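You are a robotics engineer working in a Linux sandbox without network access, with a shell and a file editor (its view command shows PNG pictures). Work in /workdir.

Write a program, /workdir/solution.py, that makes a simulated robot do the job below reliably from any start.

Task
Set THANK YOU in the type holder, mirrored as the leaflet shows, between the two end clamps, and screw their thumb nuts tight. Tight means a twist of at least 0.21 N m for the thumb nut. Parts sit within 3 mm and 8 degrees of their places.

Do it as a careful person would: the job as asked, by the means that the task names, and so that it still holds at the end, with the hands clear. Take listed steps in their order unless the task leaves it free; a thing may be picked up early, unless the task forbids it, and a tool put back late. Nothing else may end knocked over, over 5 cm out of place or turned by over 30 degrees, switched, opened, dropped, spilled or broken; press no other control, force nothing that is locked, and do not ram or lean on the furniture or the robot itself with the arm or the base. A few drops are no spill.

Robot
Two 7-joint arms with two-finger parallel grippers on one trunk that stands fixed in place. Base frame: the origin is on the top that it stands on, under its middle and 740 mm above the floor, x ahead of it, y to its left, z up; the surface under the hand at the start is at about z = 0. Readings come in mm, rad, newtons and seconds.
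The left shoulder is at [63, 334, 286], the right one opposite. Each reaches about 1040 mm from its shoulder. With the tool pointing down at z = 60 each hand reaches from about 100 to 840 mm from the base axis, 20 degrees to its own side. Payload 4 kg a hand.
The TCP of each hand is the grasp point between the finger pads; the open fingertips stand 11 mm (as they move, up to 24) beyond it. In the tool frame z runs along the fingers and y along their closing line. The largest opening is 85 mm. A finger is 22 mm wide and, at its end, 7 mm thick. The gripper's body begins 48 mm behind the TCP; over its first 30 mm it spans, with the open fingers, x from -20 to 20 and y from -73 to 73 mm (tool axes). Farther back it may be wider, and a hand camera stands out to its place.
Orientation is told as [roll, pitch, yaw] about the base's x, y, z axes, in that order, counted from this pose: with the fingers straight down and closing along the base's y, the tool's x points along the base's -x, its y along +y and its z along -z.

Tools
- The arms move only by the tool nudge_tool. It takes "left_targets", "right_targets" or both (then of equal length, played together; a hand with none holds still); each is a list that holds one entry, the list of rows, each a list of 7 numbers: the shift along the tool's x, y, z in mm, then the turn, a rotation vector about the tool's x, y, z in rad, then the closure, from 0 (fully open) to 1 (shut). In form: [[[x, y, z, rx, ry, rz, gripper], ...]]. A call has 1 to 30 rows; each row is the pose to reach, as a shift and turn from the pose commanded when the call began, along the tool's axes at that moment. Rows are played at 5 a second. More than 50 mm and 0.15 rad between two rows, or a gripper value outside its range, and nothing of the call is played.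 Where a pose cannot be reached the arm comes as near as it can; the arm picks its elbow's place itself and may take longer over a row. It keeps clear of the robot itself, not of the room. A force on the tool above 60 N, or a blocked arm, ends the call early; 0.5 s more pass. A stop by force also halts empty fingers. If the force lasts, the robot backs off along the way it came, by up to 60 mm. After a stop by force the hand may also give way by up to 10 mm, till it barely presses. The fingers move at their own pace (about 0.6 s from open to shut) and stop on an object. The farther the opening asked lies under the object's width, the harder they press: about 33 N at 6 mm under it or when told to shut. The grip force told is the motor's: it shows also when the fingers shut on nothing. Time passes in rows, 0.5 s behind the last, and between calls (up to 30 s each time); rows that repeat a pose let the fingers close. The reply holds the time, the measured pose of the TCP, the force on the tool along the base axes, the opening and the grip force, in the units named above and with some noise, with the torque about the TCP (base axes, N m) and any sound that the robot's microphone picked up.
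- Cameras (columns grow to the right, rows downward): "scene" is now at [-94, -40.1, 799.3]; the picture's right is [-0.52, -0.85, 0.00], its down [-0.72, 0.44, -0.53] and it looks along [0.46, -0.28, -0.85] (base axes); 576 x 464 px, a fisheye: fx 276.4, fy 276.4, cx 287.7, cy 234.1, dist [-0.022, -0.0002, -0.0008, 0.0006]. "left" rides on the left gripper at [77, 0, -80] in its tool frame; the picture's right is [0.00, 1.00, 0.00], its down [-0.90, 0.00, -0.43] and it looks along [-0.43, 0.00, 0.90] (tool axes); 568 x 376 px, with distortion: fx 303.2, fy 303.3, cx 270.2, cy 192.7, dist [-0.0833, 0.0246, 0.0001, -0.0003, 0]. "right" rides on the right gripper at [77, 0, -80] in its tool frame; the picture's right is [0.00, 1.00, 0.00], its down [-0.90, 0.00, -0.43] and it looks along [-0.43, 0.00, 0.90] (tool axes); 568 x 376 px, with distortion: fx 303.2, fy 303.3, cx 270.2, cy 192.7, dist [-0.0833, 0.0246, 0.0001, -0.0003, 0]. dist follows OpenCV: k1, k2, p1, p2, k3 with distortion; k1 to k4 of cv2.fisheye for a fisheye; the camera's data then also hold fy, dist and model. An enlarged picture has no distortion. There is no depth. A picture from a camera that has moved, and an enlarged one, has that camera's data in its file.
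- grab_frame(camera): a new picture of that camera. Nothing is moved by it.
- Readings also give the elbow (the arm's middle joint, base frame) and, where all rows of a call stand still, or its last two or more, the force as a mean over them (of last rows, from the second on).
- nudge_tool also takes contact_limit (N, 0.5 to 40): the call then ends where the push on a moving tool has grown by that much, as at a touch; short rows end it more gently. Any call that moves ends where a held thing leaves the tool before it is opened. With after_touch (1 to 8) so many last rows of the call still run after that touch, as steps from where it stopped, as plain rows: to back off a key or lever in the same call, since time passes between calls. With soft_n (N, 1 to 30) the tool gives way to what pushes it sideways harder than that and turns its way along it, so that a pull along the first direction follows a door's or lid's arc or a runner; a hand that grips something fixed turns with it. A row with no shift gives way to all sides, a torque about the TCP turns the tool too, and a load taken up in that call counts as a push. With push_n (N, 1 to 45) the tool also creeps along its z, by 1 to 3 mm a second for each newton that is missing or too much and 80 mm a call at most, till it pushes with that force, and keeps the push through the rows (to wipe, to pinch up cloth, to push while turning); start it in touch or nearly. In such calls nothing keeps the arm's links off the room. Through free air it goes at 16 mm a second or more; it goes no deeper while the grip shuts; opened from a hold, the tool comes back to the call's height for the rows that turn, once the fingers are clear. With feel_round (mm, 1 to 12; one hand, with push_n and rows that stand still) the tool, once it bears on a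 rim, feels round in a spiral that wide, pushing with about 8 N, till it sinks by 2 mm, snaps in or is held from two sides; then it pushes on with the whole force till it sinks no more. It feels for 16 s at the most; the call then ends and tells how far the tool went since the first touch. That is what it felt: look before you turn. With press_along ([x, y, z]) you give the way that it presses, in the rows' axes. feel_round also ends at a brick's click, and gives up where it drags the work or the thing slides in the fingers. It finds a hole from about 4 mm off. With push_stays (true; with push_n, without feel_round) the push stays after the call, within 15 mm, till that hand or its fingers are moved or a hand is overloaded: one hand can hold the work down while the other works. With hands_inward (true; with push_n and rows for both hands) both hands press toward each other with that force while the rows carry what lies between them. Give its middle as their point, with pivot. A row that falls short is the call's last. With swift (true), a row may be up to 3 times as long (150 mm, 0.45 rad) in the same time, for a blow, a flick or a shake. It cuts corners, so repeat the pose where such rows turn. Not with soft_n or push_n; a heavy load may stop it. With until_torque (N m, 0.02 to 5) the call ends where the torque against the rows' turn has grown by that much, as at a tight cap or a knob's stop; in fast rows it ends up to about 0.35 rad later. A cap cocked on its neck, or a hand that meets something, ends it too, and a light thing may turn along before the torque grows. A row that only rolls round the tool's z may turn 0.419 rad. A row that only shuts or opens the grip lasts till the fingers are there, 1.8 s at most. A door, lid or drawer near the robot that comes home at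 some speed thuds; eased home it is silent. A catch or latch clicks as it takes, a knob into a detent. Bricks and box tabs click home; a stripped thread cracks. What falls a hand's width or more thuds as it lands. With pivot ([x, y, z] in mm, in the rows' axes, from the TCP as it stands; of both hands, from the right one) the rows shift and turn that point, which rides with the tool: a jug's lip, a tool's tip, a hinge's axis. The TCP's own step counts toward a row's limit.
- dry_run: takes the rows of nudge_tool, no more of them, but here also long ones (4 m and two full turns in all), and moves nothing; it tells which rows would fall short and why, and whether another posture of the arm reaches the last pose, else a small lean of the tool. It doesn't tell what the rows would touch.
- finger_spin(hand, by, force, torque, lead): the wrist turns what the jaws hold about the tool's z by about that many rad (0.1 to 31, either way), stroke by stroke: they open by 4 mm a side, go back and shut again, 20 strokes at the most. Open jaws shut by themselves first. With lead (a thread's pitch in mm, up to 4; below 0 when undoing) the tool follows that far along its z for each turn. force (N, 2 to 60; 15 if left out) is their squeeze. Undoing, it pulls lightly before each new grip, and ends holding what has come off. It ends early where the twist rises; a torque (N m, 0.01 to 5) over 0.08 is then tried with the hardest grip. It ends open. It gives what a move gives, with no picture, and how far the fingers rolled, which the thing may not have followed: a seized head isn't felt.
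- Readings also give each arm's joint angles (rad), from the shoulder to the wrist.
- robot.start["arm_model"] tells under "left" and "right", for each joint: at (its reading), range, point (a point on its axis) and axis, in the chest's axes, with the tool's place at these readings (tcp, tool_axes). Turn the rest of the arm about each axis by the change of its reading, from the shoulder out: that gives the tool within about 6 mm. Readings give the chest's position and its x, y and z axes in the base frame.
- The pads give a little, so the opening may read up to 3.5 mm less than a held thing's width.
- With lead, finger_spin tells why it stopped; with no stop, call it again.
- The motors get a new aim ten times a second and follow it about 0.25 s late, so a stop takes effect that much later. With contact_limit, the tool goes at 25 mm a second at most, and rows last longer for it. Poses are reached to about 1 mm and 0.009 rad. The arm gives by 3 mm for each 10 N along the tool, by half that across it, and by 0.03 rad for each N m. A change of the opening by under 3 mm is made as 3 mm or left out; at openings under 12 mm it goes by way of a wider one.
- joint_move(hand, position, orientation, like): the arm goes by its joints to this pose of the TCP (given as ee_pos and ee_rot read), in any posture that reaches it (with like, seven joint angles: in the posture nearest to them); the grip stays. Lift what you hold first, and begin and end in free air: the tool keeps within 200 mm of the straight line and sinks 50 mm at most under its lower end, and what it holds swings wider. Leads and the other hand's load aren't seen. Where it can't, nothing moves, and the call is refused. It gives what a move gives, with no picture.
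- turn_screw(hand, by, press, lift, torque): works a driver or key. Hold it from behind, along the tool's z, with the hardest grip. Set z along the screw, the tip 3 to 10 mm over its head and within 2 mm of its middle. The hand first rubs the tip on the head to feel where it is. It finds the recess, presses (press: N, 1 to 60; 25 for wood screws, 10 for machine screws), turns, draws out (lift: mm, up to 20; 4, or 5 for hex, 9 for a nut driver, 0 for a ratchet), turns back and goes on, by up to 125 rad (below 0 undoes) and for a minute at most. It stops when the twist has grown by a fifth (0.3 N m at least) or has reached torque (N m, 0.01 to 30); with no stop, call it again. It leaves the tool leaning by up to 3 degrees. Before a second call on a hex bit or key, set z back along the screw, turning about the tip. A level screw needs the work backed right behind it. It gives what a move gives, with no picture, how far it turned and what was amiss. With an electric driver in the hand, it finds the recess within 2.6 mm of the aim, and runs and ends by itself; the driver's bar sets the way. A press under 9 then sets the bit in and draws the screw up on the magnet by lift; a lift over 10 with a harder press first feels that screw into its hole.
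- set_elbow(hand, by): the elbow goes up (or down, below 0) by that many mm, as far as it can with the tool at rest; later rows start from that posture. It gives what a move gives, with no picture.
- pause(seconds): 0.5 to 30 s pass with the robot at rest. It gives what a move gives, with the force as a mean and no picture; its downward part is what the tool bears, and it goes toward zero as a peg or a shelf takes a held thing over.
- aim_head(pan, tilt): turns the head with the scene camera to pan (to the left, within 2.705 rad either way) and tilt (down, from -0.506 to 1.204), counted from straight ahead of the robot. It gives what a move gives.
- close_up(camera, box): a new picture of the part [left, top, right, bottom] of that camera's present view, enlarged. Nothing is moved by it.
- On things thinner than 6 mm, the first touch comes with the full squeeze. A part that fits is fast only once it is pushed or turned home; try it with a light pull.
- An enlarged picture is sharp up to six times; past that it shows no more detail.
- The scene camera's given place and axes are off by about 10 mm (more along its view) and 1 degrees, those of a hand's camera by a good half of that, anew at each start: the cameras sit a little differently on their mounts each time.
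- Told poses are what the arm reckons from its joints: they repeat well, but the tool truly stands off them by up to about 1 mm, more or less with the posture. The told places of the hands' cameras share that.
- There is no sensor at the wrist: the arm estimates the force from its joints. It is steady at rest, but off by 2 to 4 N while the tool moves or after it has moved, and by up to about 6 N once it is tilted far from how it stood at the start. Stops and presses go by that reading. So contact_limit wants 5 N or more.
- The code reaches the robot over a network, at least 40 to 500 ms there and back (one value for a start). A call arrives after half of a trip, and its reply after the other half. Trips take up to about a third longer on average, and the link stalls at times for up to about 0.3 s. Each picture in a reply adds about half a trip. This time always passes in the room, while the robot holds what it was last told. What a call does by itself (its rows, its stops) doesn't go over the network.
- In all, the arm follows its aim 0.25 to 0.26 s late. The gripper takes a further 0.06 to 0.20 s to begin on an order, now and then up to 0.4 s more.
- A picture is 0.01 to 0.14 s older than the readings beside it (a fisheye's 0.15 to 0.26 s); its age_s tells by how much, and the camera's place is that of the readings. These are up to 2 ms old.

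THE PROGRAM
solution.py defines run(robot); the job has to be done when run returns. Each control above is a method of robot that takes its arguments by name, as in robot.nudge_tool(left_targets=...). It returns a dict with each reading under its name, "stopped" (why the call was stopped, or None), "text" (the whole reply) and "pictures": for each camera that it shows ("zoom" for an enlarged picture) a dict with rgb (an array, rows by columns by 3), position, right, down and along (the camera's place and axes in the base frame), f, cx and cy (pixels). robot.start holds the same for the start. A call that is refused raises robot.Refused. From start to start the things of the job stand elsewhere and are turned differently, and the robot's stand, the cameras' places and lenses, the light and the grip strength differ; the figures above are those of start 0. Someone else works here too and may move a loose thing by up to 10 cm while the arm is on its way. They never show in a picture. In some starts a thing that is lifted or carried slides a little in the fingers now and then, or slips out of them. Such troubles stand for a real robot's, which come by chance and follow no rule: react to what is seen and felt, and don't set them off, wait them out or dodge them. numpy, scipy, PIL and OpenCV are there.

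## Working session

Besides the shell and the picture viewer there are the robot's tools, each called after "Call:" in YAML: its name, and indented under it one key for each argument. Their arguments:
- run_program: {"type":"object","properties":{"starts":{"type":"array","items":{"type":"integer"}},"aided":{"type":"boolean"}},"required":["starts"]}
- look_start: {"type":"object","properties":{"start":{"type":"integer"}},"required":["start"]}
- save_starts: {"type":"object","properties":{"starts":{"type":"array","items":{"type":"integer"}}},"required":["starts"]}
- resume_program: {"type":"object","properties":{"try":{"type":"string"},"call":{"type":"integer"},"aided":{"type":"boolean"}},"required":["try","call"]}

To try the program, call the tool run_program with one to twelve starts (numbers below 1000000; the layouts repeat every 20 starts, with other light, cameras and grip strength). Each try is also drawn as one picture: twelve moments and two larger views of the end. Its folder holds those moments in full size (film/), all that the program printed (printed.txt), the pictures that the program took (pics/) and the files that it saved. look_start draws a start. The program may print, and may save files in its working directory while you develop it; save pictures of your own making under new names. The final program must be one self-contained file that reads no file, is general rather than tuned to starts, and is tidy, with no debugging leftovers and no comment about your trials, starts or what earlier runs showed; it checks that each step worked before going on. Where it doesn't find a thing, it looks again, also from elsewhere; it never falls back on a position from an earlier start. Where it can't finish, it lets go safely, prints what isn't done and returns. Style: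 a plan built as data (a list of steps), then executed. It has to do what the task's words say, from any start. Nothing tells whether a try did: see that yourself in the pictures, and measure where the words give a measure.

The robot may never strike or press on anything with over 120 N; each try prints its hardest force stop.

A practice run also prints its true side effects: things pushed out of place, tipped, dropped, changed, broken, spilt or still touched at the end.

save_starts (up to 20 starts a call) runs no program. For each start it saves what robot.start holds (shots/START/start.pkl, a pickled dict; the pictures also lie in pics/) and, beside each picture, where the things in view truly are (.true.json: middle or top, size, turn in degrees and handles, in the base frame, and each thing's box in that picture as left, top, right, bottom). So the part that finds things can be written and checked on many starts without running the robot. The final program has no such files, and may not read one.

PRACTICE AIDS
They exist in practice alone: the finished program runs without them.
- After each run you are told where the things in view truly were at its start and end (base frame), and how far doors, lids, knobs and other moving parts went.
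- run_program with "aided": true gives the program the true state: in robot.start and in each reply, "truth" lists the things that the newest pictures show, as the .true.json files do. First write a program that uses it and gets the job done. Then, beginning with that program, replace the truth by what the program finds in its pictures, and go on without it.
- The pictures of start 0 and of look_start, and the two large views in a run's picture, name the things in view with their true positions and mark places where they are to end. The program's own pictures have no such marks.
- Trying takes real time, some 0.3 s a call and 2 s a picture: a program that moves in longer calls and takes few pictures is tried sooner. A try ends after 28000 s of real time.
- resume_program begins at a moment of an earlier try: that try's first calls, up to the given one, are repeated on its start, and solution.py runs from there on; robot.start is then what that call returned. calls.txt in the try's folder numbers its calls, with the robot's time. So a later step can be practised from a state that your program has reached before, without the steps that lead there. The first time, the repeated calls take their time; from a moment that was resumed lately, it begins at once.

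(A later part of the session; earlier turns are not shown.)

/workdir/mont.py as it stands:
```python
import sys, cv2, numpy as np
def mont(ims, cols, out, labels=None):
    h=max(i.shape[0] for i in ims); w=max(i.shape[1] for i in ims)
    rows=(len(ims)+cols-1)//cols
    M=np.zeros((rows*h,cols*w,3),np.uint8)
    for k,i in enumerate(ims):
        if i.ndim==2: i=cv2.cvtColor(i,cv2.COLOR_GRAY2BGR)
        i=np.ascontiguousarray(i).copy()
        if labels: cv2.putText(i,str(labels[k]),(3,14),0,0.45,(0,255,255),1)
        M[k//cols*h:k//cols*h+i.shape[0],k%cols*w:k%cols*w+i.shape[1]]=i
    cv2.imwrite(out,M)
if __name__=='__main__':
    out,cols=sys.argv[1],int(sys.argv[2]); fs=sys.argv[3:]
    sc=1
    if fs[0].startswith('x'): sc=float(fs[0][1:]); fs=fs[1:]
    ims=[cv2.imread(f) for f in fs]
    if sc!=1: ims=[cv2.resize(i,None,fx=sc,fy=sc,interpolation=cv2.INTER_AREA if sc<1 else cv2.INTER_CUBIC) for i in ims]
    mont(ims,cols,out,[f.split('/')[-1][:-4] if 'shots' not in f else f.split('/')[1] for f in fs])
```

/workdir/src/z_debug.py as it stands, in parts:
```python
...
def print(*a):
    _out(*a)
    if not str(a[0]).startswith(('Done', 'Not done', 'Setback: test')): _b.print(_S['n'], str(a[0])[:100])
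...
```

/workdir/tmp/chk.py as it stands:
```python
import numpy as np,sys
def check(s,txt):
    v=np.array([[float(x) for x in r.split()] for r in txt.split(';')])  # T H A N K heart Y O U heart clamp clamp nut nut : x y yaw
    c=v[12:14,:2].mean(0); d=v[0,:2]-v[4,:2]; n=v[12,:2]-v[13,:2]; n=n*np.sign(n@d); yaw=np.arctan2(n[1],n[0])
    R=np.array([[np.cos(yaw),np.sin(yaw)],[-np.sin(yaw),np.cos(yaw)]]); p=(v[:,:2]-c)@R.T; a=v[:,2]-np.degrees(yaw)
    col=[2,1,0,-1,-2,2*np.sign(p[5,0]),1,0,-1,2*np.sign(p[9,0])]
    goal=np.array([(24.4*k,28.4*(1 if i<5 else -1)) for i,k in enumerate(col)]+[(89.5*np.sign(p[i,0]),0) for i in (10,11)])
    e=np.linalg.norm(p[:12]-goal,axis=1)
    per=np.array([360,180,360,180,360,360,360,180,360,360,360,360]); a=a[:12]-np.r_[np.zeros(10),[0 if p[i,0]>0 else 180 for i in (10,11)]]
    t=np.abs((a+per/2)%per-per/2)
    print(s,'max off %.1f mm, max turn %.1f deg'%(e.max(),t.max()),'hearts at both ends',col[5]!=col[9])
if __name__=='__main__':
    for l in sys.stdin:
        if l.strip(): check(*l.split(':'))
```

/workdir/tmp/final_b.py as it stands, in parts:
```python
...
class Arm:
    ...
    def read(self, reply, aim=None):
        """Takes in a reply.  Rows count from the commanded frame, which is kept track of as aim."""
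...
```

Call:
run_program:
  starts: [220,221,222,223,224,225,226,227,228,229,230,231]
  aided: false

```text
start 220: the program ran to its end; ended at 822 s after 339 calls; force stops 0; side effects: none; picture: runs/037_start220/film.png
truly, at the start (base frame, mm): letter t block middle [427.0, -95.0, 14.0], turned -58.0 degrees; letter h block middle [298.0, -328.0, 14.0], turned -151.0 degrees; letter a block middle [525.0, -255.0, 14.0], turned -43.0 degrees; letter n block middle [388.0, -63.0, 14.0], turned -153.0 degrees; letter k block middle [476.0, -165.0, 14.0], turned 167.0 degrees; heart block middle [133.0, -184.0, 14.0], turned -84.0 degrees; letter y block middle [378.0, -347.0, 14.0], turned 139.0 degrees; letter o block middle [253.0, 26.0, 14.0], turned 22.0 degrees; letter u block middle [634.0, -362.0, 14.0], turned 137.0 degrees; heart block middle [92.0, -43.0, 14.0], turned -113.0 degrees; end clamp middle [59.0, 102.0, 5.0], turned 118.0 degrees; end clamp middle [582.0, -515.0, 5.0], turned 55.0 degrees; thumb nut middle [164.0, 72.0, 7.0], turned 103.0 degrees; thumb nut middle [774.0, -341.0, 7.0], turned 119.0 degrees; leaflet middle [496.0, 35.0, 133.0], turned -45.0 degrees
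truly, at the end (base frame, mm): letter t block middle [425.0, -209.0, 26.0], turned -45.0 degrees; letter h block middle [407.0, -192.0, 26.0], turned 135.0 degrees; letter a block middle [390.0, -175.0, 26.0], turned -45.0 degrees; letter n block middle [373.0, -158.0, 26.0], turned 135.0 degrees; letter k block middle [356.0, -141.0, 26.0], turned -45.0 degrees; heart block middle [315.0, -180.0, 26.0], turned -45.0 degrees; letter y block middle [366.0, -231.0, 26.0], turned -45.0 degrees; letter o block middle [349.0, -214.0, 26.0], turned -45.0 degrees; letter u block middle [332.0, -197.0, 26.0], turned -45.0 degrees; heart block middle [384.0, -249.0, 26.0], turned -45.0 degrees; end clamp middle [307.0, -131.0, 17.0], turned 135.0 degrees; end clamp middle [433.0, -258.0, 17.0], turned -45.0 degrees; thumb nut middle [300.0, -124.0, 29.0], turned 103.0 degrees; thumb nut middle [441.0, -266.0, 29.0], turned 101.0 degrees; leaflet middle [496.0, 35.0, 133.0], turned -45.0 degrees
All steps are done.

start 221: the program ran to its end; ended at 871 s after 349 calls; force stops 0; side effects: none; picture: runs/037_start221/film.png
truly, at the start (base frame, mm): letter t block middle [558.0, -511.0, 14.0], turned -43.0 degrees; letter h block middle [414.0, 126.0, 14.0], turned 176.0 degrees; letter a block middle [231.0, -298.0, 14.0], turned 164.0 degrees; letter n block middle [403.0, 22.0, 14.0], turned 49.0 degrees; letter k block middle [170.0, -256.0, 14.0], turned 129.0 degrees; heart block middle [511.0, 297.0, 14.0], turned 58.0 degrees; letter y block middle [371.0, -354.0, 14.0], turned 92.0 degrees; letter o block middle [146.0, -52.0, 14.0], turned -169.0 degrees; letter u block middle [222.0, -238.0, 14.0], turned 91.0 degrees; heart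 block middle [238.0, 42.0, 14.0], turned 96.0 degrees; end clamp middle [296.0, 266.0, 5.0], turned 114.0 degrees; end clamp middle [286.0, -493.0, 5.0], turned -74.0 degrees; thumb nut middle [441.0, 216.0, 7.0], turned -88.0 degrees; thumb nut middle [400.0, -523.0, 7.0], turned -26.0 degrees; leaflet middle [560.0, -77.0, 133.0], turned -88.0 degrees
truly, at the end (base frame, mm): letter t block middle [352.0, -196.0, 26.0], turned -89.0 degrees; letter h block middle [352.0, -172.0, 26.0], turned -89.0 degrees; letter a block middle [353.0, -148.0, 26.0], turned -89.0 degrees; letter n block middle [353.0, -124.0, 26.0], turned 91.0 degrees; letter k block middle [352.0, -100.0, 26.0], turned -89.0 degrees; heart block middle [295.0, -198.0, 26.0], turned -90.0 degrees; letter y block middle [295.0, -173.0, 26.0], turned -89.0 degrees; letter o block middle [296.0, -149.0, 26.0], turned -89.0 degrees; letter u block middle [296.0, -125.0, 26.0], turned -89.0 degrees; heart block middle [295.0, -101.0, 26.0], turned -89.0 degrees; end clamp middle [324.0, -60.0, 17.0], turned 91.0 degrees; end clamp middle [324.0, -239.0, 17.0], turned -90.0 degrees; thumb nut middle [324.0, -50.0, 29.0], turned -38.0 degrees; thumb nut middle [324.0, -250.0, 29.0], turned -37.0 degrees
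Setback: the fingers did not get hold of the clamp.
All steps are done.

start 222: the program ran to its end; ended at 1026 s after 391 calls; force stops 0; side effects: none; picture: runs/037_start222/film.png
truly, at the start (base frame, mm): letter t block middle [178.0, -289.0, 14.0], turned -98.0 degrees; letter h block middle [423.0, -158.0, 14.0], turned -21.0 degrees; letter a block middle [195.0, -233.0, 14.0], turned -44.0 degrees; letter n block middle [172.0, -52.0, 14.0], turned -134.0 degrees; letter k block middle [114.0, -251.0, 14.0], turned -172.0 degrees; heart block middle [87.0, -24.0, 14.0], turned -57.0 degrees; letter y block middle [417.0, -296.0, 14.0], turned 150.0 degrees; letter o block middle [497.0, 82.0, 14.0], turned -78.0 degrees; letter u block middle [330.0, -494.0, 14.0], turned 137.0 degrees; heart block middle [427.0, 108.0, 14.0], turned 33.0 degrees; end clamp middle [239.0, 266.0, 5.0], turned 54.0 degrees; end clamp middle [237.0, -493.0, 5.0], turned -53.0 degrees; thumb nut middle [363.0, 99.0, 7.0], turned 157.0 degrees; thumb nut middle [518.0, -484.0, 7.0], turned -109.0 degrees; leaflet middle [566.0, -181.0, 133.0], turned -90.0 degrees
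truly, at the end (base frame, mm): letter t block middle [352.0, -197.0, 26.0], turned -90.0 degrees; letter h block middle [352.0, -172.0, 26.0], turned 90.0 degrees; letter a block middle [352.0, -148.0, 26.0], turned -90.0 degrees; letter n block middle [353.0, -124.0, 26.0], turned -90.0 degrees; letter k block middle [352.0, -100.0, 26.0], turned -90.0 degrees; heart block middle [295.0, -197.0, 26.0], turned -90.0 degrees; letter y block middle [295.0, -173.0, 26.0], turned -90.0 degrees; letter o block middle [296.0, -149.0, 26.0], turned -90.0 degrees; letter u block middle [295.0, -125.0, 26.0], turned -90.0 degrees; heart block middle [296.0, -101.0, 26.0], turned -90.0 degrees; end clamp middle [325.0, -60.0, 17.0], turned 90.0 degrees; end clamp middle [323.0, -240.0, 17.0], turned -90.0 degrees; thumb nut middle [324.0, -50.0, 29.0], turned 172.0 degrees; thumb nut middle [324.0, -250.0, 29.0], turned -30.0 degrees
All steps are done.

start 223: the program ran to its end; ended at 981 s after 379 calls; force stops 0; side effects: none; picture: runs/037_start223/film.png
truly, at the start (base frame, mm): letter t block middle [347.0, -140.0, 14.0], turned 12.0 degrees; letter h block middle [272.0, 457.0, 14.0], turned -172.0 degrees; letter a block middle [236.0, -167.0, 14.0], turned -31.0 degrees; letter n block middle [169.0, 346.0, 14.0], turned -40.0 degrees; letter k block middle [216.0, 153.0, 14.0], turned -61.0 degrees; heart block middle [402.0, 698.0, 14.0], turned 5.0 degrees; letter y block middle [445.0, 267.0, 14.0], turned -23.0 degrees; letter u block middle [442.0, 6.0, 14.0], turned 130.0 degrees; heart block middle [337.0, 463.0, 14.0], turned 160.0 degrees; end clamp middle [218.0, 605.0, 5.0], turned 74.0 degrees; end clamp middle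 [301.0, -6.0, 5.0], turned -66.0 degrees; thumb nut middle [446.0, 540.0, 7.0], turned 73.0 degrees; thumb nut middle [423.0, -119.0, 7.0], turned 56.0 degrees; leaflet middle [592.0, 268.0, 133.0], turned -88.0 degrees
truly, at the end (base frame, mm): letter t block middle [352.0, 202.0, 26.0], turned -90.0 degrees; letter h block middle [353.0, 227.0, 26.0], turned -90.0 degrees; letter a block middle [352.0, 251.0, 26.0], turned -90.0 degrees; letter n block middle [352.0, 275.0, 26.0], turned -90.0 degrees; letter k block middle [352.0, 299.0, 26.0], turned -90.0 degrees; heart block middle [296.0, 203.0, 26.0], turned -91.0 degrees; letter y block middle [296.0, 228.0, 26.0], turned -90.0 degrees; letter o block middle [296.0, 252.0, 26.0], turned -90.0 degrees; letter u block middle [295.0, 276.0, 26.0], turned -90.0 degrees; heart block middle [295.0, 300.0, 26.0], turned -90.0 degrees; end clamp middle [324.0, 340.0, 17.0], turned 90.0 degrees; end clamp middle [324.0, 161.0, 17.0], turned -90.0 degrees; thumb nut middle [324.0, 350.0, 29.0], turned 95.0 degrees; thumb nut middle [324.0, 150.0, 29.0], turned 92.0 degrees
All steps are done.

start 224: the program ran to its end; ended at 911 s after 359 calls; force stops 0; side effects: none; picture: runs/037_start224/film.png
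truly, at the start (base frame, mm): letter t block middle [514.0, -547.0, 14.0], turned -102.0 degrees; letter h block middle [512.0, -189.0, 14.0], turned -141.0 degrees; letter a block middle [601.0, -404.0, 14.0], turned -21.0 degrees; letter n block middle [483.0, -396.0, 14.0], turned -82.0 degrees; letter k block middle [304.0, -385.0, 14.0], turned -59.0 degrees; heart block middle [224.0, -123.0, 14.0], turned 58.0 degrees; letter y block middle [402.0, -500.0, 14.0], turned -91.0 degrees; letter o block middle [345.0, -71.0, 14.0], turned -13.0 degrees; letter u block middle [569.0, -318.0, 14.0], turned 134.0 degrees; heart block middle [152.0, -139.0, 14.0], turned 171.0 degrees; end clamp middle [210.0, 7.0, 5.0], turned 132.0 degrees; end clamp middle [641.0, -526.0, 5.0], turned -35.0 degrees; thumb nut middle [271.0, 144.0, 7.0], turned -156.0 degrees; thumb nut middle [801.0, -410.0, 7.0], turned -23.0 degrees; leaflet middle [596.0, -41.0, 133.0], turned -45.0 degrees
truly, at the end (base frame, mm): letter t block middle [460.0, -245.0, 26.0], turned -45.0 degrees; letter h block middle [442.0, -226.0, 26.0], turned 135.0 degrees; letter a block middle [425.0, -209.0, 26.0], turned -45.0 degrees; letter n block middle [408.0, -192.0, 26.0], turned -45.0 degrees; letter k block middle [391.0, -175.0, 26.0], turned -45.0 degrees; heart block middle [351.0, -216.0, 26.0], turned -45.0 degrees; letter y block middle [402.0, -268.0, 26.0], turned -45.0 degrees; letter o block middle [385.0, -250.0, 26.0], turned -45.0 degrees; letter u block middle [369.0, -233.0, 26.0], turned -45.0 degrees; heart block middle [419.0, -285.0, 26.0], turned -45.0 degrees; end clamp middle [343.0, -166.0, 17.0], turned 135.0 degrees; end clamp middle [470.0, -295.0, 17.0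], turned -45.0 degrees; thumb nut middle [335.0, -160.0, 29.0], turned -170.0 degrees; thumb nut middle [477.0, -301.0, 29.0], turned 2.0 degrees; leaflet middle [596.0, -41.0, 133.0], turned -45.0 degrees
Setback: the right arm was stopped on its way: stopped in row 5 (right hand): the held thing left the tool; the commanded pose is now the measured one.
All steps are done.

start 225: the program ran to its end; ended at 835 s after 312 calls; force stops 0; side effects: none; picture: runs/037_start225/film.png
truly, at the start (base frame, mm): letter t block middle [308.0, -265.0, 14.0], turned -82.0 degrees; letter h block middle [703.0, 309.0, 14.0], turned 53.0 degrees; letter a block middle [289.0, -55.0, 14.0], turned -20.0 degrees; letter n block middle [540.0, 201.0, 14.0], turned 40.0 degrees; letter k block middle [170.0, 85.0, 14.0], turned 61.0 degrees; heart block middle [479.0, 145.0, 14.0], turned -74.0 degrees; letter y block middle [11.0, 171.0, 14.0], turned -144.0 degrees; letter o block middle [572.0, 248.0, 14.0], turned 54.0 degrees; letter u block middle [321.0, 1.0, 14.0], turned 28.0 degrees; heart block middle [393.0, 332.0, 14.0], turned -26.0 degrees; end clamp middle [502.0, 438.0, 5.0], turned 127.0 degrees; end clamp middle [92.0, -95.0, 5.0], turned -108.0 degrees; thumb nut middle [688.0, 398.0, 7.0], turned 155.0 degrees; thumb nut middle [184.0, -40.0, 7.0], turned 169.0 degrees; leaflet middle [525.0, -30.0, 133.0], turned -135.0 degrees
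truly, at the end (base frame, mm): letter t block middle [321.0, 106.0, 26.0], turned -135.0 degrees; letter h block middle [339.0, 124.0, 26.0], turned 45.0 degrees; letter a block middle [356.0, 141.0, 26.0], turned -135.0 degrees; letter n block middle [373.0, 158.0, 26.0], turned 45.0 degrees; letter k block middle [390.0, 175.0, 26.0], turned -135.0 degrees; heart block middle [350.0, 215.0, 26.0], turned -135.0 degrees; letter y block middle [299.0, 164.0, 26.0], turned -135.0 degrees; letter o block middle [316.0, 181.0, 26.0], turned 45.0 degrees; letter u block middle [333.0, 198.0, 26.0], turned -135.0 degrees; heart block middle [282.0, 147.0, 26.0], turned -135.0 degrees; end clamp middle [398.0, 224.0, 17.0], turned 45.0 degrees; end clamp middle [273.0, 96.0, 17.0], turned -135.0 degrees; thumb nut middle [264.0, 89.0, 29.0], turned 133.0 degrees; thumb nut middle [406.0, 231.0, 29.0], turned 150.0 degrees; leaflet middle [525.0, -30.0, 133.0], turned -135.0 degrees
All steps are done.

start 226: the program ran to its end; ended at 928 s after 355 calls; force stops 0; side effects: none; picture: runs/037_start226/film.png
truly, at the start (base frame, mm): letter t block middle [394.0, -374.0, 14.0], turned 144.0 degrees; letter h block middle [25.0, -254.0, 14.0], turned -155.0 degrees; letter a block middle [386.0, -59.0, 14.0], turned 1.0 degrees; letter n block middle [485.0, -139.0, 14.0], turned 66.0 degrees; letter k block middle [245.0, -325.0, 14.0], turned -121.0 degrees; heart block middle [105.0, 150.0, 14.0], turned 161.0 degrees; letter y block middle [471.0, -345.0, 14.0], turned -24.0 degrees; letter o block middle [127.0, -100.0, 14.0], turned -144.0 degrees; letter u block middle [681.0, -345.0, 14.0], turned -133.0 degrees; heart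 block middle [253.0, 84.0, 14.0], turned 157.0 degrees; end clamp middle [144.0, 33.0, 5.0], turned 124.0 degrees; end clamp middle [557.0, -514.0, 5.0], turned -74.0 degrees; thumb nut middle [145.0, 241.0, 7.0], turned 153.0 degrees; thumb nut middle [559.0, -360.0, 7.0], turned 176.0 degrees; leaflet middle [543.0, 16.0, 133.0], turned -47.0 degrees
truly, at the end (base frame, mm): letter t block middle [389.0, -174.0, 26.0], turned -45.0 degrees; letter h block middle [371.0, -156.0, 26.0], turned -45.0 degrees; letter a block middle [354.0, -139.0, 26.0], turned -45.0 degrees; letter n block middle [338.0, -122.0, 26.0], turned 135.0 degrees; letter k block middle [320.0, -105.0, 26.0], turned -45.0 degrees; heart block middle [349.0, -214.0, 26.0], turned -45.0 degrees; letter y block middle [331.0, -196.0, 26.0], turned -45.0 degrees; letter o block middle [314.0, -179.0, 26.0], turned -45.0 degrees; letter u block middle [297.0, -162.0, 26.0], turned -45.0 degrees; heart block middle [280.0, -145.0, 26.0], turned -45.0 degrees; end clamp middle [399.0, -224.0, 17.0], turned -45.0 degrees; end clamp middle [272.0, -96.0, 17.0], turned 135.0 degrees; thumb nut middle [406.0, -231.0, 29.0], turned -172.0 degrees; thumb nut middle [264.0, -89.0, 29.0], turned 157.0 degrees; leaflet middle [543.0, 16.0, 133.0], turned -47.0 degrees
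All steps are done.

start 227: the program ran to its end; ended at 898 s after 343 calls; force stops 0; side effects: none; picture: runs/037_start227/film.png
truly, at the start (base frame, mm): letter t block middle [299.0, 378.0, 14.0], turned 25.0 degrees; letter h block middle [366.0, 353.0, 14.0], turned -88.0 degrees; letter a block middle [236.0, 62.0, 14.0], turned 113.0 degrees; letter n block middle [374.0, 505.0, 14.0], turned -43.0 degrees; letter k block middle [499.0, 191.0, 14.0], turned -154.0 degrees; heart block middle [610.0, 423.0, 14.0], turned 124.0 degrees; letter y block middle [109.0, -102.0, 14.0], turned 18.0 degrees; letter o block middle [542.0, 367.0, 14.0], turned 29.0 degrees; letter u block middle [97.0, 194.0, 14.0], turned 124.0 degrees; heart block middle [801.0, 275.0, 14.0], turned 85.0 degrees; end clamp middle [581.0, 620.0, 5.0], turned 49.0 degrees; end clamp middle [164.0, 10.0, 5.0], turned 57.0 degrees; thumb nut middle [663.0, 376.0, 7.0], turned 3.0 degrees; thumb nut middle [311.0, -111.0, 7.0], turned -159.0 degrees; leaflet middle [556.0, 27.0, 133.0], turned -140.0 degrees
truly, at the end (base frame, mm): letter t block middle [393.0, 177.0, 26.0], turned -135.0 degrees; letter h block middle [410.0, 195.0, 26.0], turned -135.0 degrees; letter a block middle [427.0, 212.0, 26.0], turned -135.0 degrees; letter n block middle [444.0, 229.0, 26.0], turned -135.0 degrees; letter k block middle [461.0, 246.0, 26.0], turned -135.0 degrees; heart block middle [421.0, 285.0, 26.0], turned -135.0 degrees; letter y block middle [369.0, 234.0, 26.0], turned -135.0 degrees; letter o block middle [387.0, 251.0, 26.0], turned 45.0 degrees; letter u block middle [403.0, 269.0, 26.0], turned -135.0 degrees; heart block middle [351.0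, 216.0, 26.0], turned -135.0 degrees; end clamp middle [343.0, 166.0, 17.0], turned -135.0 degrees; end clamp middle [470.0, 294.0, 17.0], turned 45.0 degrees; thumb nut middle [477.0, 301.0, 29.0], turned -10.0 degrees; thumb nut middle [335.0, 160.0, 29.0], turned -174.0 degrees; leaflet middle [556.0, 27.0, 133.0], turned -140.0 degrees
Setback: the fingers did not get hold of the U.
All steps are done.

start 228: the program ran to its end; ended at 1300 s after 410 calls; force stops 0; side effects: none; picture: runs/037_start228/film.png
truly, at the start (base frame, mm): letter t block middle [539.0, -185.0, 14.0], turned 21.0 degrees; letter h block middle [111.0, 25.0, 14.0], turned -154.0 degrees; letter a block middle [184.0, -216.0, 14.0], turned 74.0 degrees; letter n block middle [111.0, -67.0, 14.0], turned 133.0 degrees; letter k block middle [269.0, -383.0, 14.0], turned -23.0 degrees; heart block middle [216.0, 153.0, 14.0], turned 8.0 degrees; letter y block middle [624.0, -385.0, 14.0], turned 123.0 degrees; letter o block middle [83.0, -156.0, 14.0], turned -11.0 degrees; letter u block middle [516.0, -240.0, 14.0], turned 15.0 degrees; heart block middle [271.0, 62.0, 14.0], turned 117.0 degrees; end clamp middle [-40.0, 102.0, 5.0], turned 120.0 degrees; end clamp middle [490.0, -364.0, 5.0], turned -9.0 degrees; thumb nut middle [-1.0, 249.0, 7.0], turned -99.0 degrees; thumb nut middle [450.0, -227.0, 7.0], turned 41.0 degrees; leaflet middle [454.0, 101.0, 133.0], turned -45.0 degrees
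truly, at the end (base frame, mm): letter t block middle [318.0, -102.0, 26.0], turned -45.0 degrees; letter h block middle [300.0, -85.0, 26.0], turned 135.0 degrees; letter a block middle [284.0, -68.0, 26.0], turned -45.0 degrees; letter n block middle [267.0, -51.0, 26.0], turned 135.0 degrees; letter k block middle [250.0, -34.0, 26.0], turned -45.0 degrees; heart block middle [280.0, -144.0, 26.0], turned -45.0 degrees; letter y block middle [261.0, -126.0, 26.0], turned -45.0 degrees; letter o block middle [244.0, -109.0, 26.0], turned -45.0 degrees; letter u block middle [227.0, -92.0, 26.0], turned -45.0 degrees; heart block middle [210.0, -74.0, 26.0], turned -45.0 degrees; end clamp middle [328.0, -152.0, 17.0], turned -44.0 degrees; end clamp middle [201.0, -25.0, 17.0], turned 135.0 degrees; thumb nut middle [335.0, -160.0, 29.0], turned -148.0 degrees; thumb nut middle [194.0, -18.0, 29.0], turned 24.0 degrees
Setback: the fingers did not get hold of the K.
All steps are done.

start 229: the program ran to its end; ended at 1487 s after 402 calls; force stops 0; side effects: none; picture: runs/037_start229/film.png
truly, at the start (base frame, mm): letter t block middle [254.0, -360.0, 14.0], turned 171.0 degrees; letter h block middle [120.0, -92.0, 14.0], turned -13.0 degrees; letter a block middle [496.0, -322.0, 14.0], turned 96.0 degrees; letter n block middle [271.0, 222.0, 14.0], turned -119.0 degrees; letter k block middle [296.0, -405.0, 14.0], turned 126.0 degrees; heart block middle [163.0, -288.0, 14.0], turned -49.0 degrees; letter y block middle [412.0, -170.0, 14.0], turned -69.0 degrees; letter o block middle [209.0, -79.0, 14.0], turned -140.0 degrees; letter u block middle [473.0, -616.0, 14.0], turned -141.0 degrees; heart block middle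 [262.0, -59.0, 14.0], turned 69.0 degrees; end clamp middle [68.0, 86.0, 5.0], turned 22.0 degrees; end clamp middle [434.0, -492.0, 5.0], turned -24.0 degrees; thumb nut middle [281.0, 96.0, 7.0], turned 156.0 degrees; thumb nut middle [734.0, -337.0, 7.0], turned 74.0 degrees; leaflet middle [526.0, -84.0, 133.0], turned -47.0 degrees
truly, at the end (base frame, mm): letter t block middle [389.0, -243.0, 26.0], turned -45.0 degrees; letter h block middle [371.0, -226.0, 26.0], turned -45.0 degrees; letter a block middle [354.0, -209.0, 26.0], turned -45.0 degrees; letter n block middle [337.0, -192.0, 26.0], turned -45.0 degrees; letter k block middle [320.0, -175.0, 26.0], turned -45.0 degrees; heart block middle [349.0, -285.0, 26.0], turned -45.0 degrees; letter y block middle [331.0, -267.0, 26.0], turned -45.0 degrees; letter o block middle [315.0, -250.0, 26.0], turned 135.0 degrees; letter u block middle [297.0, -233.0, 26.0], turned -45.0 degrees; heart block middle [280.0, -216.0, 26.0], turned -45.0 degrees; end clamp middle [398.0, -294.0, 17.0], turned -45.0 degrees; end clamp middle [271.0, -167.0, 17.0], turned 135.0 degrees; thumb nut middle [264.0, -160.0, 29.0], turned 137.0 degrees; thumb nut middle [406.0, -301.0, 29.0], turned 54.0 degrees; leaflet middle [526.0, -84.0, 133.0], turned -47.0 degrees
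Setback: the left arm cannot go the way that was planned.
All steps are done.

start 230: the program ran to its end; ended at 855 s after 344 calls; force stops 0; side effects: none; picture: runs/037_start230/film.png
truly, at the start (base frame, mm): letter t block middle [463.0, -491.0, 14.0], turned -99.0 degrees; letter h block middle [246.0, 69.0, 14.0], turned 5.0 degrees; letter a block middle [424.0, -429.0, 14.0], turned 4.0 degrees; letter n block middle [218.0, -123.0, 14.0], turned -106.0 degrees; letter k block middle [508.0, -190.0, 14.0], turned 129.0 degrees; heart block middle [242.0, -34.0, 14.0], turned 59.0 degrees; letter y block middle [796.0, -335.0, 14.0], turned -64.0 degrees; letter o block middle [325.0, -315.0, 14.0], turned -24.0 degrees; letter u block middle [668.0, -424.0, 14.0], turned 136.0 degrees; heart block middle [437.0, -129.0, 14.0], turned 44.0 degrees; end clamp middle [93.0, -105.0, 5.0], turned 164.0 degrees; end clamp middle [721.0, -511.0, 5.0], turned -69.0 degrees; thumb nut middle [147.0, 118.0, 7.0], turned -35.0 degrees; thumb nut middle [594.0, -479.0, 7.0], turned 8.0 degrees; leaflet middle [581.0, -54.0, 133.0], turned -49.0 degrees
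truly, at the end (base frame, mm): letter t block middle [460.0, -245.0, 26.0], turned -45.0 degrees; letter h block middle [442.0, -227.0, 26.0], turned -45.0 degrees; letter a block middle [425.0, -210.0, 26.0], turned -45.0 degrees; letter n block middle [408.0, -192.0, 26.0], turned -45.0 degrees; letter k block middle [391.0, -175.0, 26.0], turned -45.0 degrees; heart block middle [420.0, -284.0, 26.0], turned -45.0 degrees; letter y block middle [402.0, -267.0, 26.0], turned -45.0 degrees; letter o block middle [385.0, -250.0, 26.0], turned -45.0 degrees; letter u block middle [368.0, -233.0, 26.0], turned -45.0 degrees; heart block middle [351.0, -215.0, 26.0], turned -45.0 degrees; end clamp middle [342.0, -167.0, 17.0], turned 135.0 degrees; end clamp middle [470.0, -293.0, 17.0], turned -45.0 degrees; thumb nut middle [335.0, -160.0, 29.0], turned -25.0 degrees; thumb nut middle [477.0, -301.0, 29.0], turned 34.0 degrees
Setback: the fingers did not get hold of the clamp.
All steps are done.

start 231: the program ran to its end; ended at 941 s after 425 calls; force stops 0; side effects: none; picture: runs/037_start231/film.png
truly, at the start (base frame, mm): letter t block middle [167.0, -293.0, 14.0], turned -58.0 degrees; letter h block middle [381.0, -17.0, 14.0], turned 107.0 degrees; letter a block middle [306.0, -512.0, 14.0], turned 108.0 degrees; letter n block middle [247.0, -29.0, 14.0], turned -179.0 degrees; letter k block middle [160.0, -345.0, 14.0], turned -66.0 degrees; heart block middle [211.0, -137.0, 14.0], turned -157.0 degrees; letter y block middle [562.0, -479.0, 14.0], turned 58.0 degrees; letter o block middle [408.0, -97.0, 14.0], turned 54.0 degrees; letter u block middle [248.0, -539.0, 14.0], turned -30.0 degrees; heart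 block middle [415.0, -236.0, 14.0], turned 99.0 degrees; end clamp middle [154.0, 59.0, 5.0], turned 94.0 degrees; end clamp middle [387.0, -593.0, 5.0], turned 80.0 degrees; thumb nut middle [487.0, 104.0, 7.0], turned -61.0 degrees; thumb nut middle [443.0, -679.0, 7.0], turned -112.0 degrees; leaflet middle [559.0, -227.0, 133.0], turned -94.0 degrees
truly, at the end (base frame, mm): letter t block middle [352.0, -297.0, 26.0], turned -90.0 degrees; letter h block middle [353.0, -273.0, 26.0], turned 90.0 degrees; letter a block middle [352.0, -249.0, 26.0], turned -90.0 degrees; letter n block middle [353.0, -225.0, 26.0], turned 90.0 degrees; letter k block middle [353.0, -201.0, 26.0], turned -90.0 degrees; heart block middle [295.0, -201.0, 26.0], turned -90.0 degrees; letter y block middle [296.0, -273.0, 26.0], turned -90.0 degrees; letter o block middle [295.0, -249.0, 26.0], turned 90.0 degrees; letter u block middle [295.0, -225.0, 26.0], turned -90.0 degrees; heart block middle [295.0, -299.0, 26.0], turned -90.0 degrees; end clamp middle [324.0, -160.0, 17.0], turned 90.0 degrees; end clamp middle [324.0, -340.0, 17.0], turned -90.0 degrees; thumb nut middle [324.0, -150.0, 29.0], turned -99.0 degrees; thumb nut middle [324.0, -350.0, 29.0], turned -53.0 degrees
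Setback: the fingers did not get hold of the K.
All steps are done.
```

```bash
cd /workdir; python tmp/chk.py <<'E'
220: 425 -209 -45;407 -192 135;390 -175 -45;373 -158 135;356 -141 -45;315 -180 -45;366 -231 -45;349 -214 -45;332 -197 -45;384 -249 -45;307 -131 135;433 -258 -45;300 -124 0;441 -266 0
221: 352 -196 -89;352 -172 -89;353 -148 -89;353 -124 91;352 -100 -89;295 -198 -90;295 -173 -89;296 -149 -89;296 -125 -89;295 -101 -89;324 -60 91;324 -239 -90;324 -50 0;324 -250 0
222: 352 -197 -90;352 -172 90;352 -148 -90;353 -124 -90;352 -100 -90;295 -197 -90;295 -173 -90;296 -149 -90;295 -125 -90;296 -101 -90;325 -60 90;323 -240 -90;324 -50 0;324 -250 0
223: 352 202 -90;353 227 -90;352 251 -90;352 275 -90;352 299 -90;296 203 -91;296 228 -90;296 252 -90;295 276 -90;295 300 -90;324 340 90;324 161 -90;324 350 0;324 150 0
224: 460 -245 -45;442 -226 135;425 -209 -45;408 -192 -45;391 -175 -45;351 -216 -45;402 -268 -45;385 -250 -45;369 -233 -45;419 -285 -45;343 -166 135;470 -295 -45;335 -160 0;477 -301 0
225: 321 106 -135;339 124 45;356 141 -135;373 158 45;390 175 -135;350 215 -135;299 164 -135;316 181 45;333 198 -135;282 147 -135;398 224 45;273 96 -135;264 89 0;406 231 0
226: 389 -174 -45;371 -156 -45;354 -139 -45;338 -122 135;320 -105 -45;349 -214 -45;331 -196 -45;314 -179 -45;297 -162 -45;280 -145 -45;399 -224 -45;272 -96 135;406 -231 0;264 -89 0
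227: 393 177 -135;410 195 -135;427 212 -135;444 229 -135;461 246 -135;421 285 -135;369 234 -135;387 251 45;403 269 -135;351 216 -135;343 166 -135;470 294 45;477 301 0;335 160 0
228: 318 -102 -45;300 -85 135;284 -68 -45;267 -51 135;250 -34 -45;280 -144 -45;261 -126 -45;244 -109 -45;227 -92 -45;210 -74 -45;328 -152 -44;201 -25 135;335 -160 0;194 -18 0
229: 389 -243 -45;371 -226 -45;354 -209 -45;337 -192 -45;320 -175 -45;349 -285 -45;331 -267 -45;315 -250 135;297 -233 -45;280 -216 -45;398 -294 -45;271 -167 135;264 -160 0;406 -301 0
230: 460 -245 -45;442 -227 -45;425 -210 -45;408 -192 -45;391 -175 -45;420 -284 -45;402 -267 -45;385 -250 -45;368 -233 -45;351 -215 -45;342 -167 135;470 -293 -45;335 -160 0;477 -301 0
231: 352 -297 -90;353 -273 90;352 -249 -90;353 -225 90;353 -201 -90;295 -201 -90;296 -273 -90;295 -249 90;295 -225 -90;295 -299 -90;324 -160 90;324 -340 -90;324 -150 0;324 -350 0
E
for s in 220 221 222 223 224 225 226 227 228 229 230 231; do echo -n "$s: "; awk '{if($4=="finger_spin") printf "%d:%.0f ", $1, $2-t; t=$2} END{print ""}' runs/037_start$s/calls.txt; done
python - <<'E'
import cv2,sys,glob; sys.path.insert(0,'.')
from mont import mont
fs=[sorted(glob.glob(f'runs/037_start{s}/pics/*.png'))[-1] for s in range(220,232)]
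mont([cv2.resize(cv2.imread(f),None,fx=.8,fy=.8,interpolation=cv2.INTER_AREA) for f in fs],4,'tmp/m.png',[f[5:17] for f in fs])
E
```

```text
220 max off 2.0 mm, max turn 0.2 deg hearts at both ends True
221 max off 2.8 mm, max turn 1.0 deg hearts at both ends True
222 max off 2.4 mm, max turn 0.0 deg hearts at both ends True
223 max off 2.4 mm, max turn 1.0 deg hearts at both ends True
224 max off 2.0 mm, max turn 0.2 deg hearts at both ends True
225 max off 2.1 mm, max turn 0.0 deg hearts at both ends True
226 max off 1.8 mm, max turn 0.0 deg hearts at both ends True
227 max off 2.3 mm, max turn 0.2 deg hearts at both ends True
228 max off 2.3 mm, max turn 1.2 deg hearts at both ends True
229 max off 2.0 mm, max turn 0.2 deg hearts at both ends True
230 max off 1.6 mm, max turn 0.2 deg hearts at both ends True
231 max off 1.8 mm, max turn 0.0 deg hearts at both ends True
220: 280:64 284:66 288:29 317:65 321:66 325:30 
221: 306:64 310:66 314:29 330:65 334:67 338:18 
222: 348:65 352:67 356:19 370:64 374:66 378:18 
223: 337:64 341:67 345:20 361:63 365:66 369:30 
224: 303:65 307:67 311:19 337:64 341:66 345:31 
225: 267:65 271:68 275:17 291:64 295:67 299:19 
226: 312:66 316:68 320:29 336:65 340:67 344:31 
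227: 297:66 301:67 305:20 325:66 329:68 333:18 
228: 339:65 343:68 347:73 351:69 354:14 383:65 387:68 391:63 395:75 399:12 
229: 336:65 340:68 344:60 348:75 352:52 366:62 370:66 374:68 378:72 381:66 385:64 388:14 
230: 303:64 307:67 311:18 325:64 329:67 333:19 
231: 378:65 382:68 386:17 400:64 404:67 408:18 
```

View /workdir/tmp/m.png

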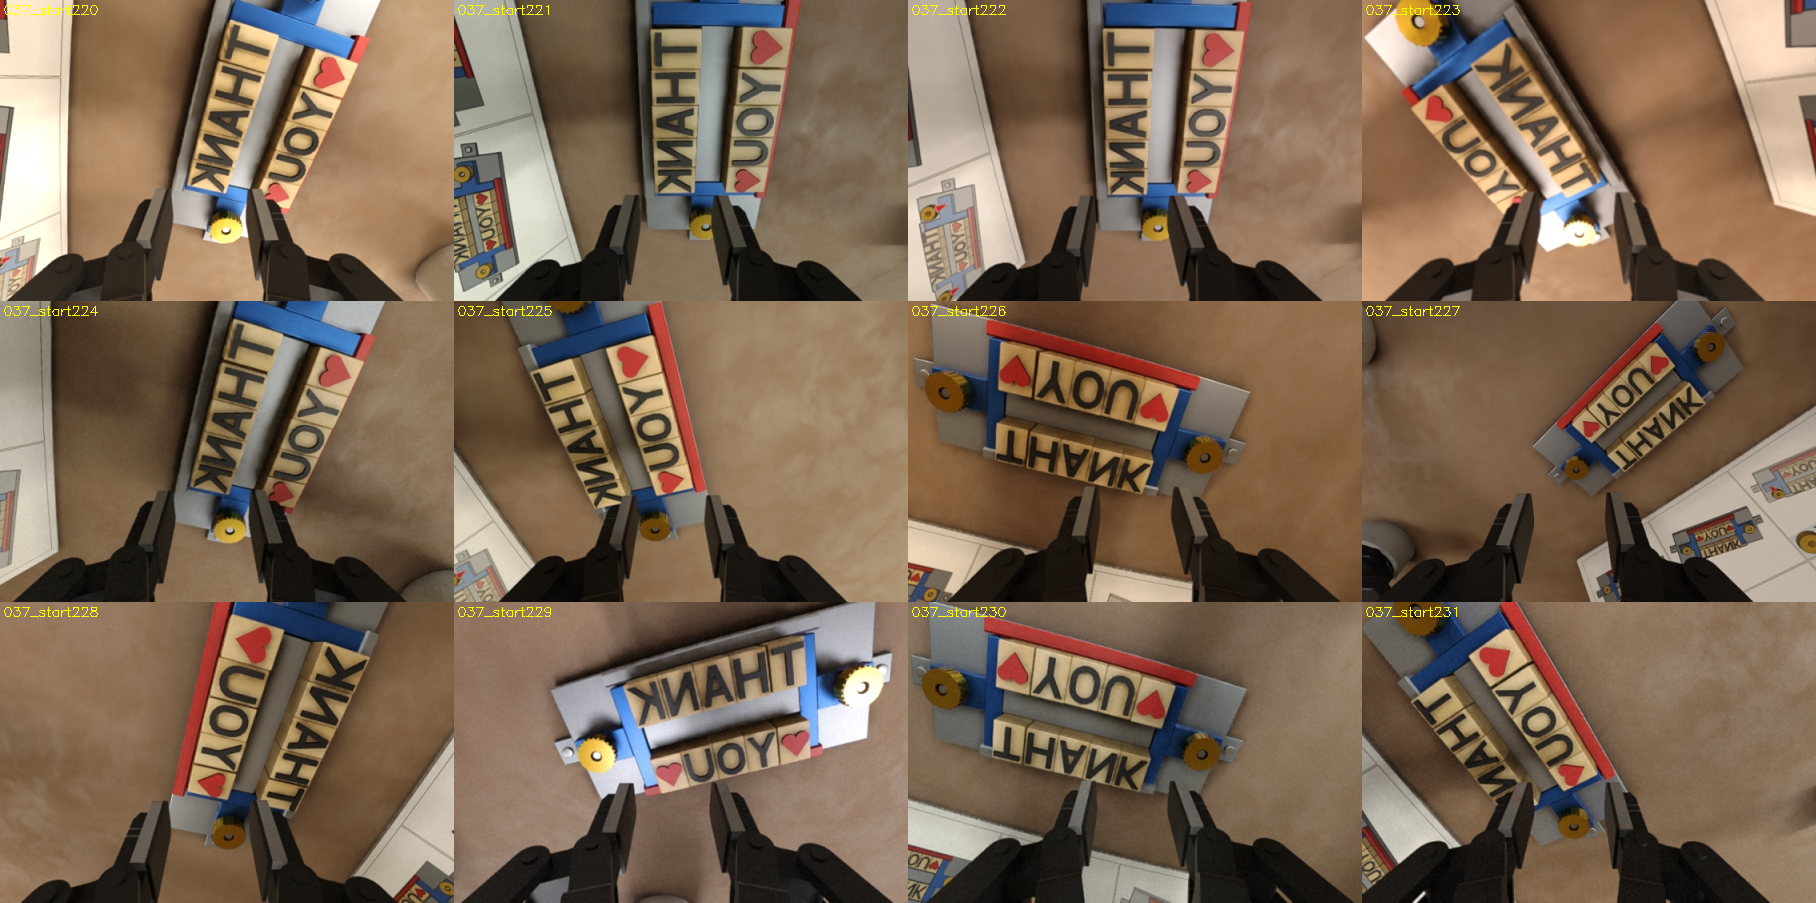

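```bash
cd /workdir && cmp solution.py tmp/final_b.py && echo same && python -c "import ast;ast.parse(open('solution.py').read());print('parses')" && wc -l solution.py && grep -nE "open\(|pickle|truth|\.save\(|imwrite|np\.load" solution.py | head
```

```text
same
parses
1861 solution.py
```

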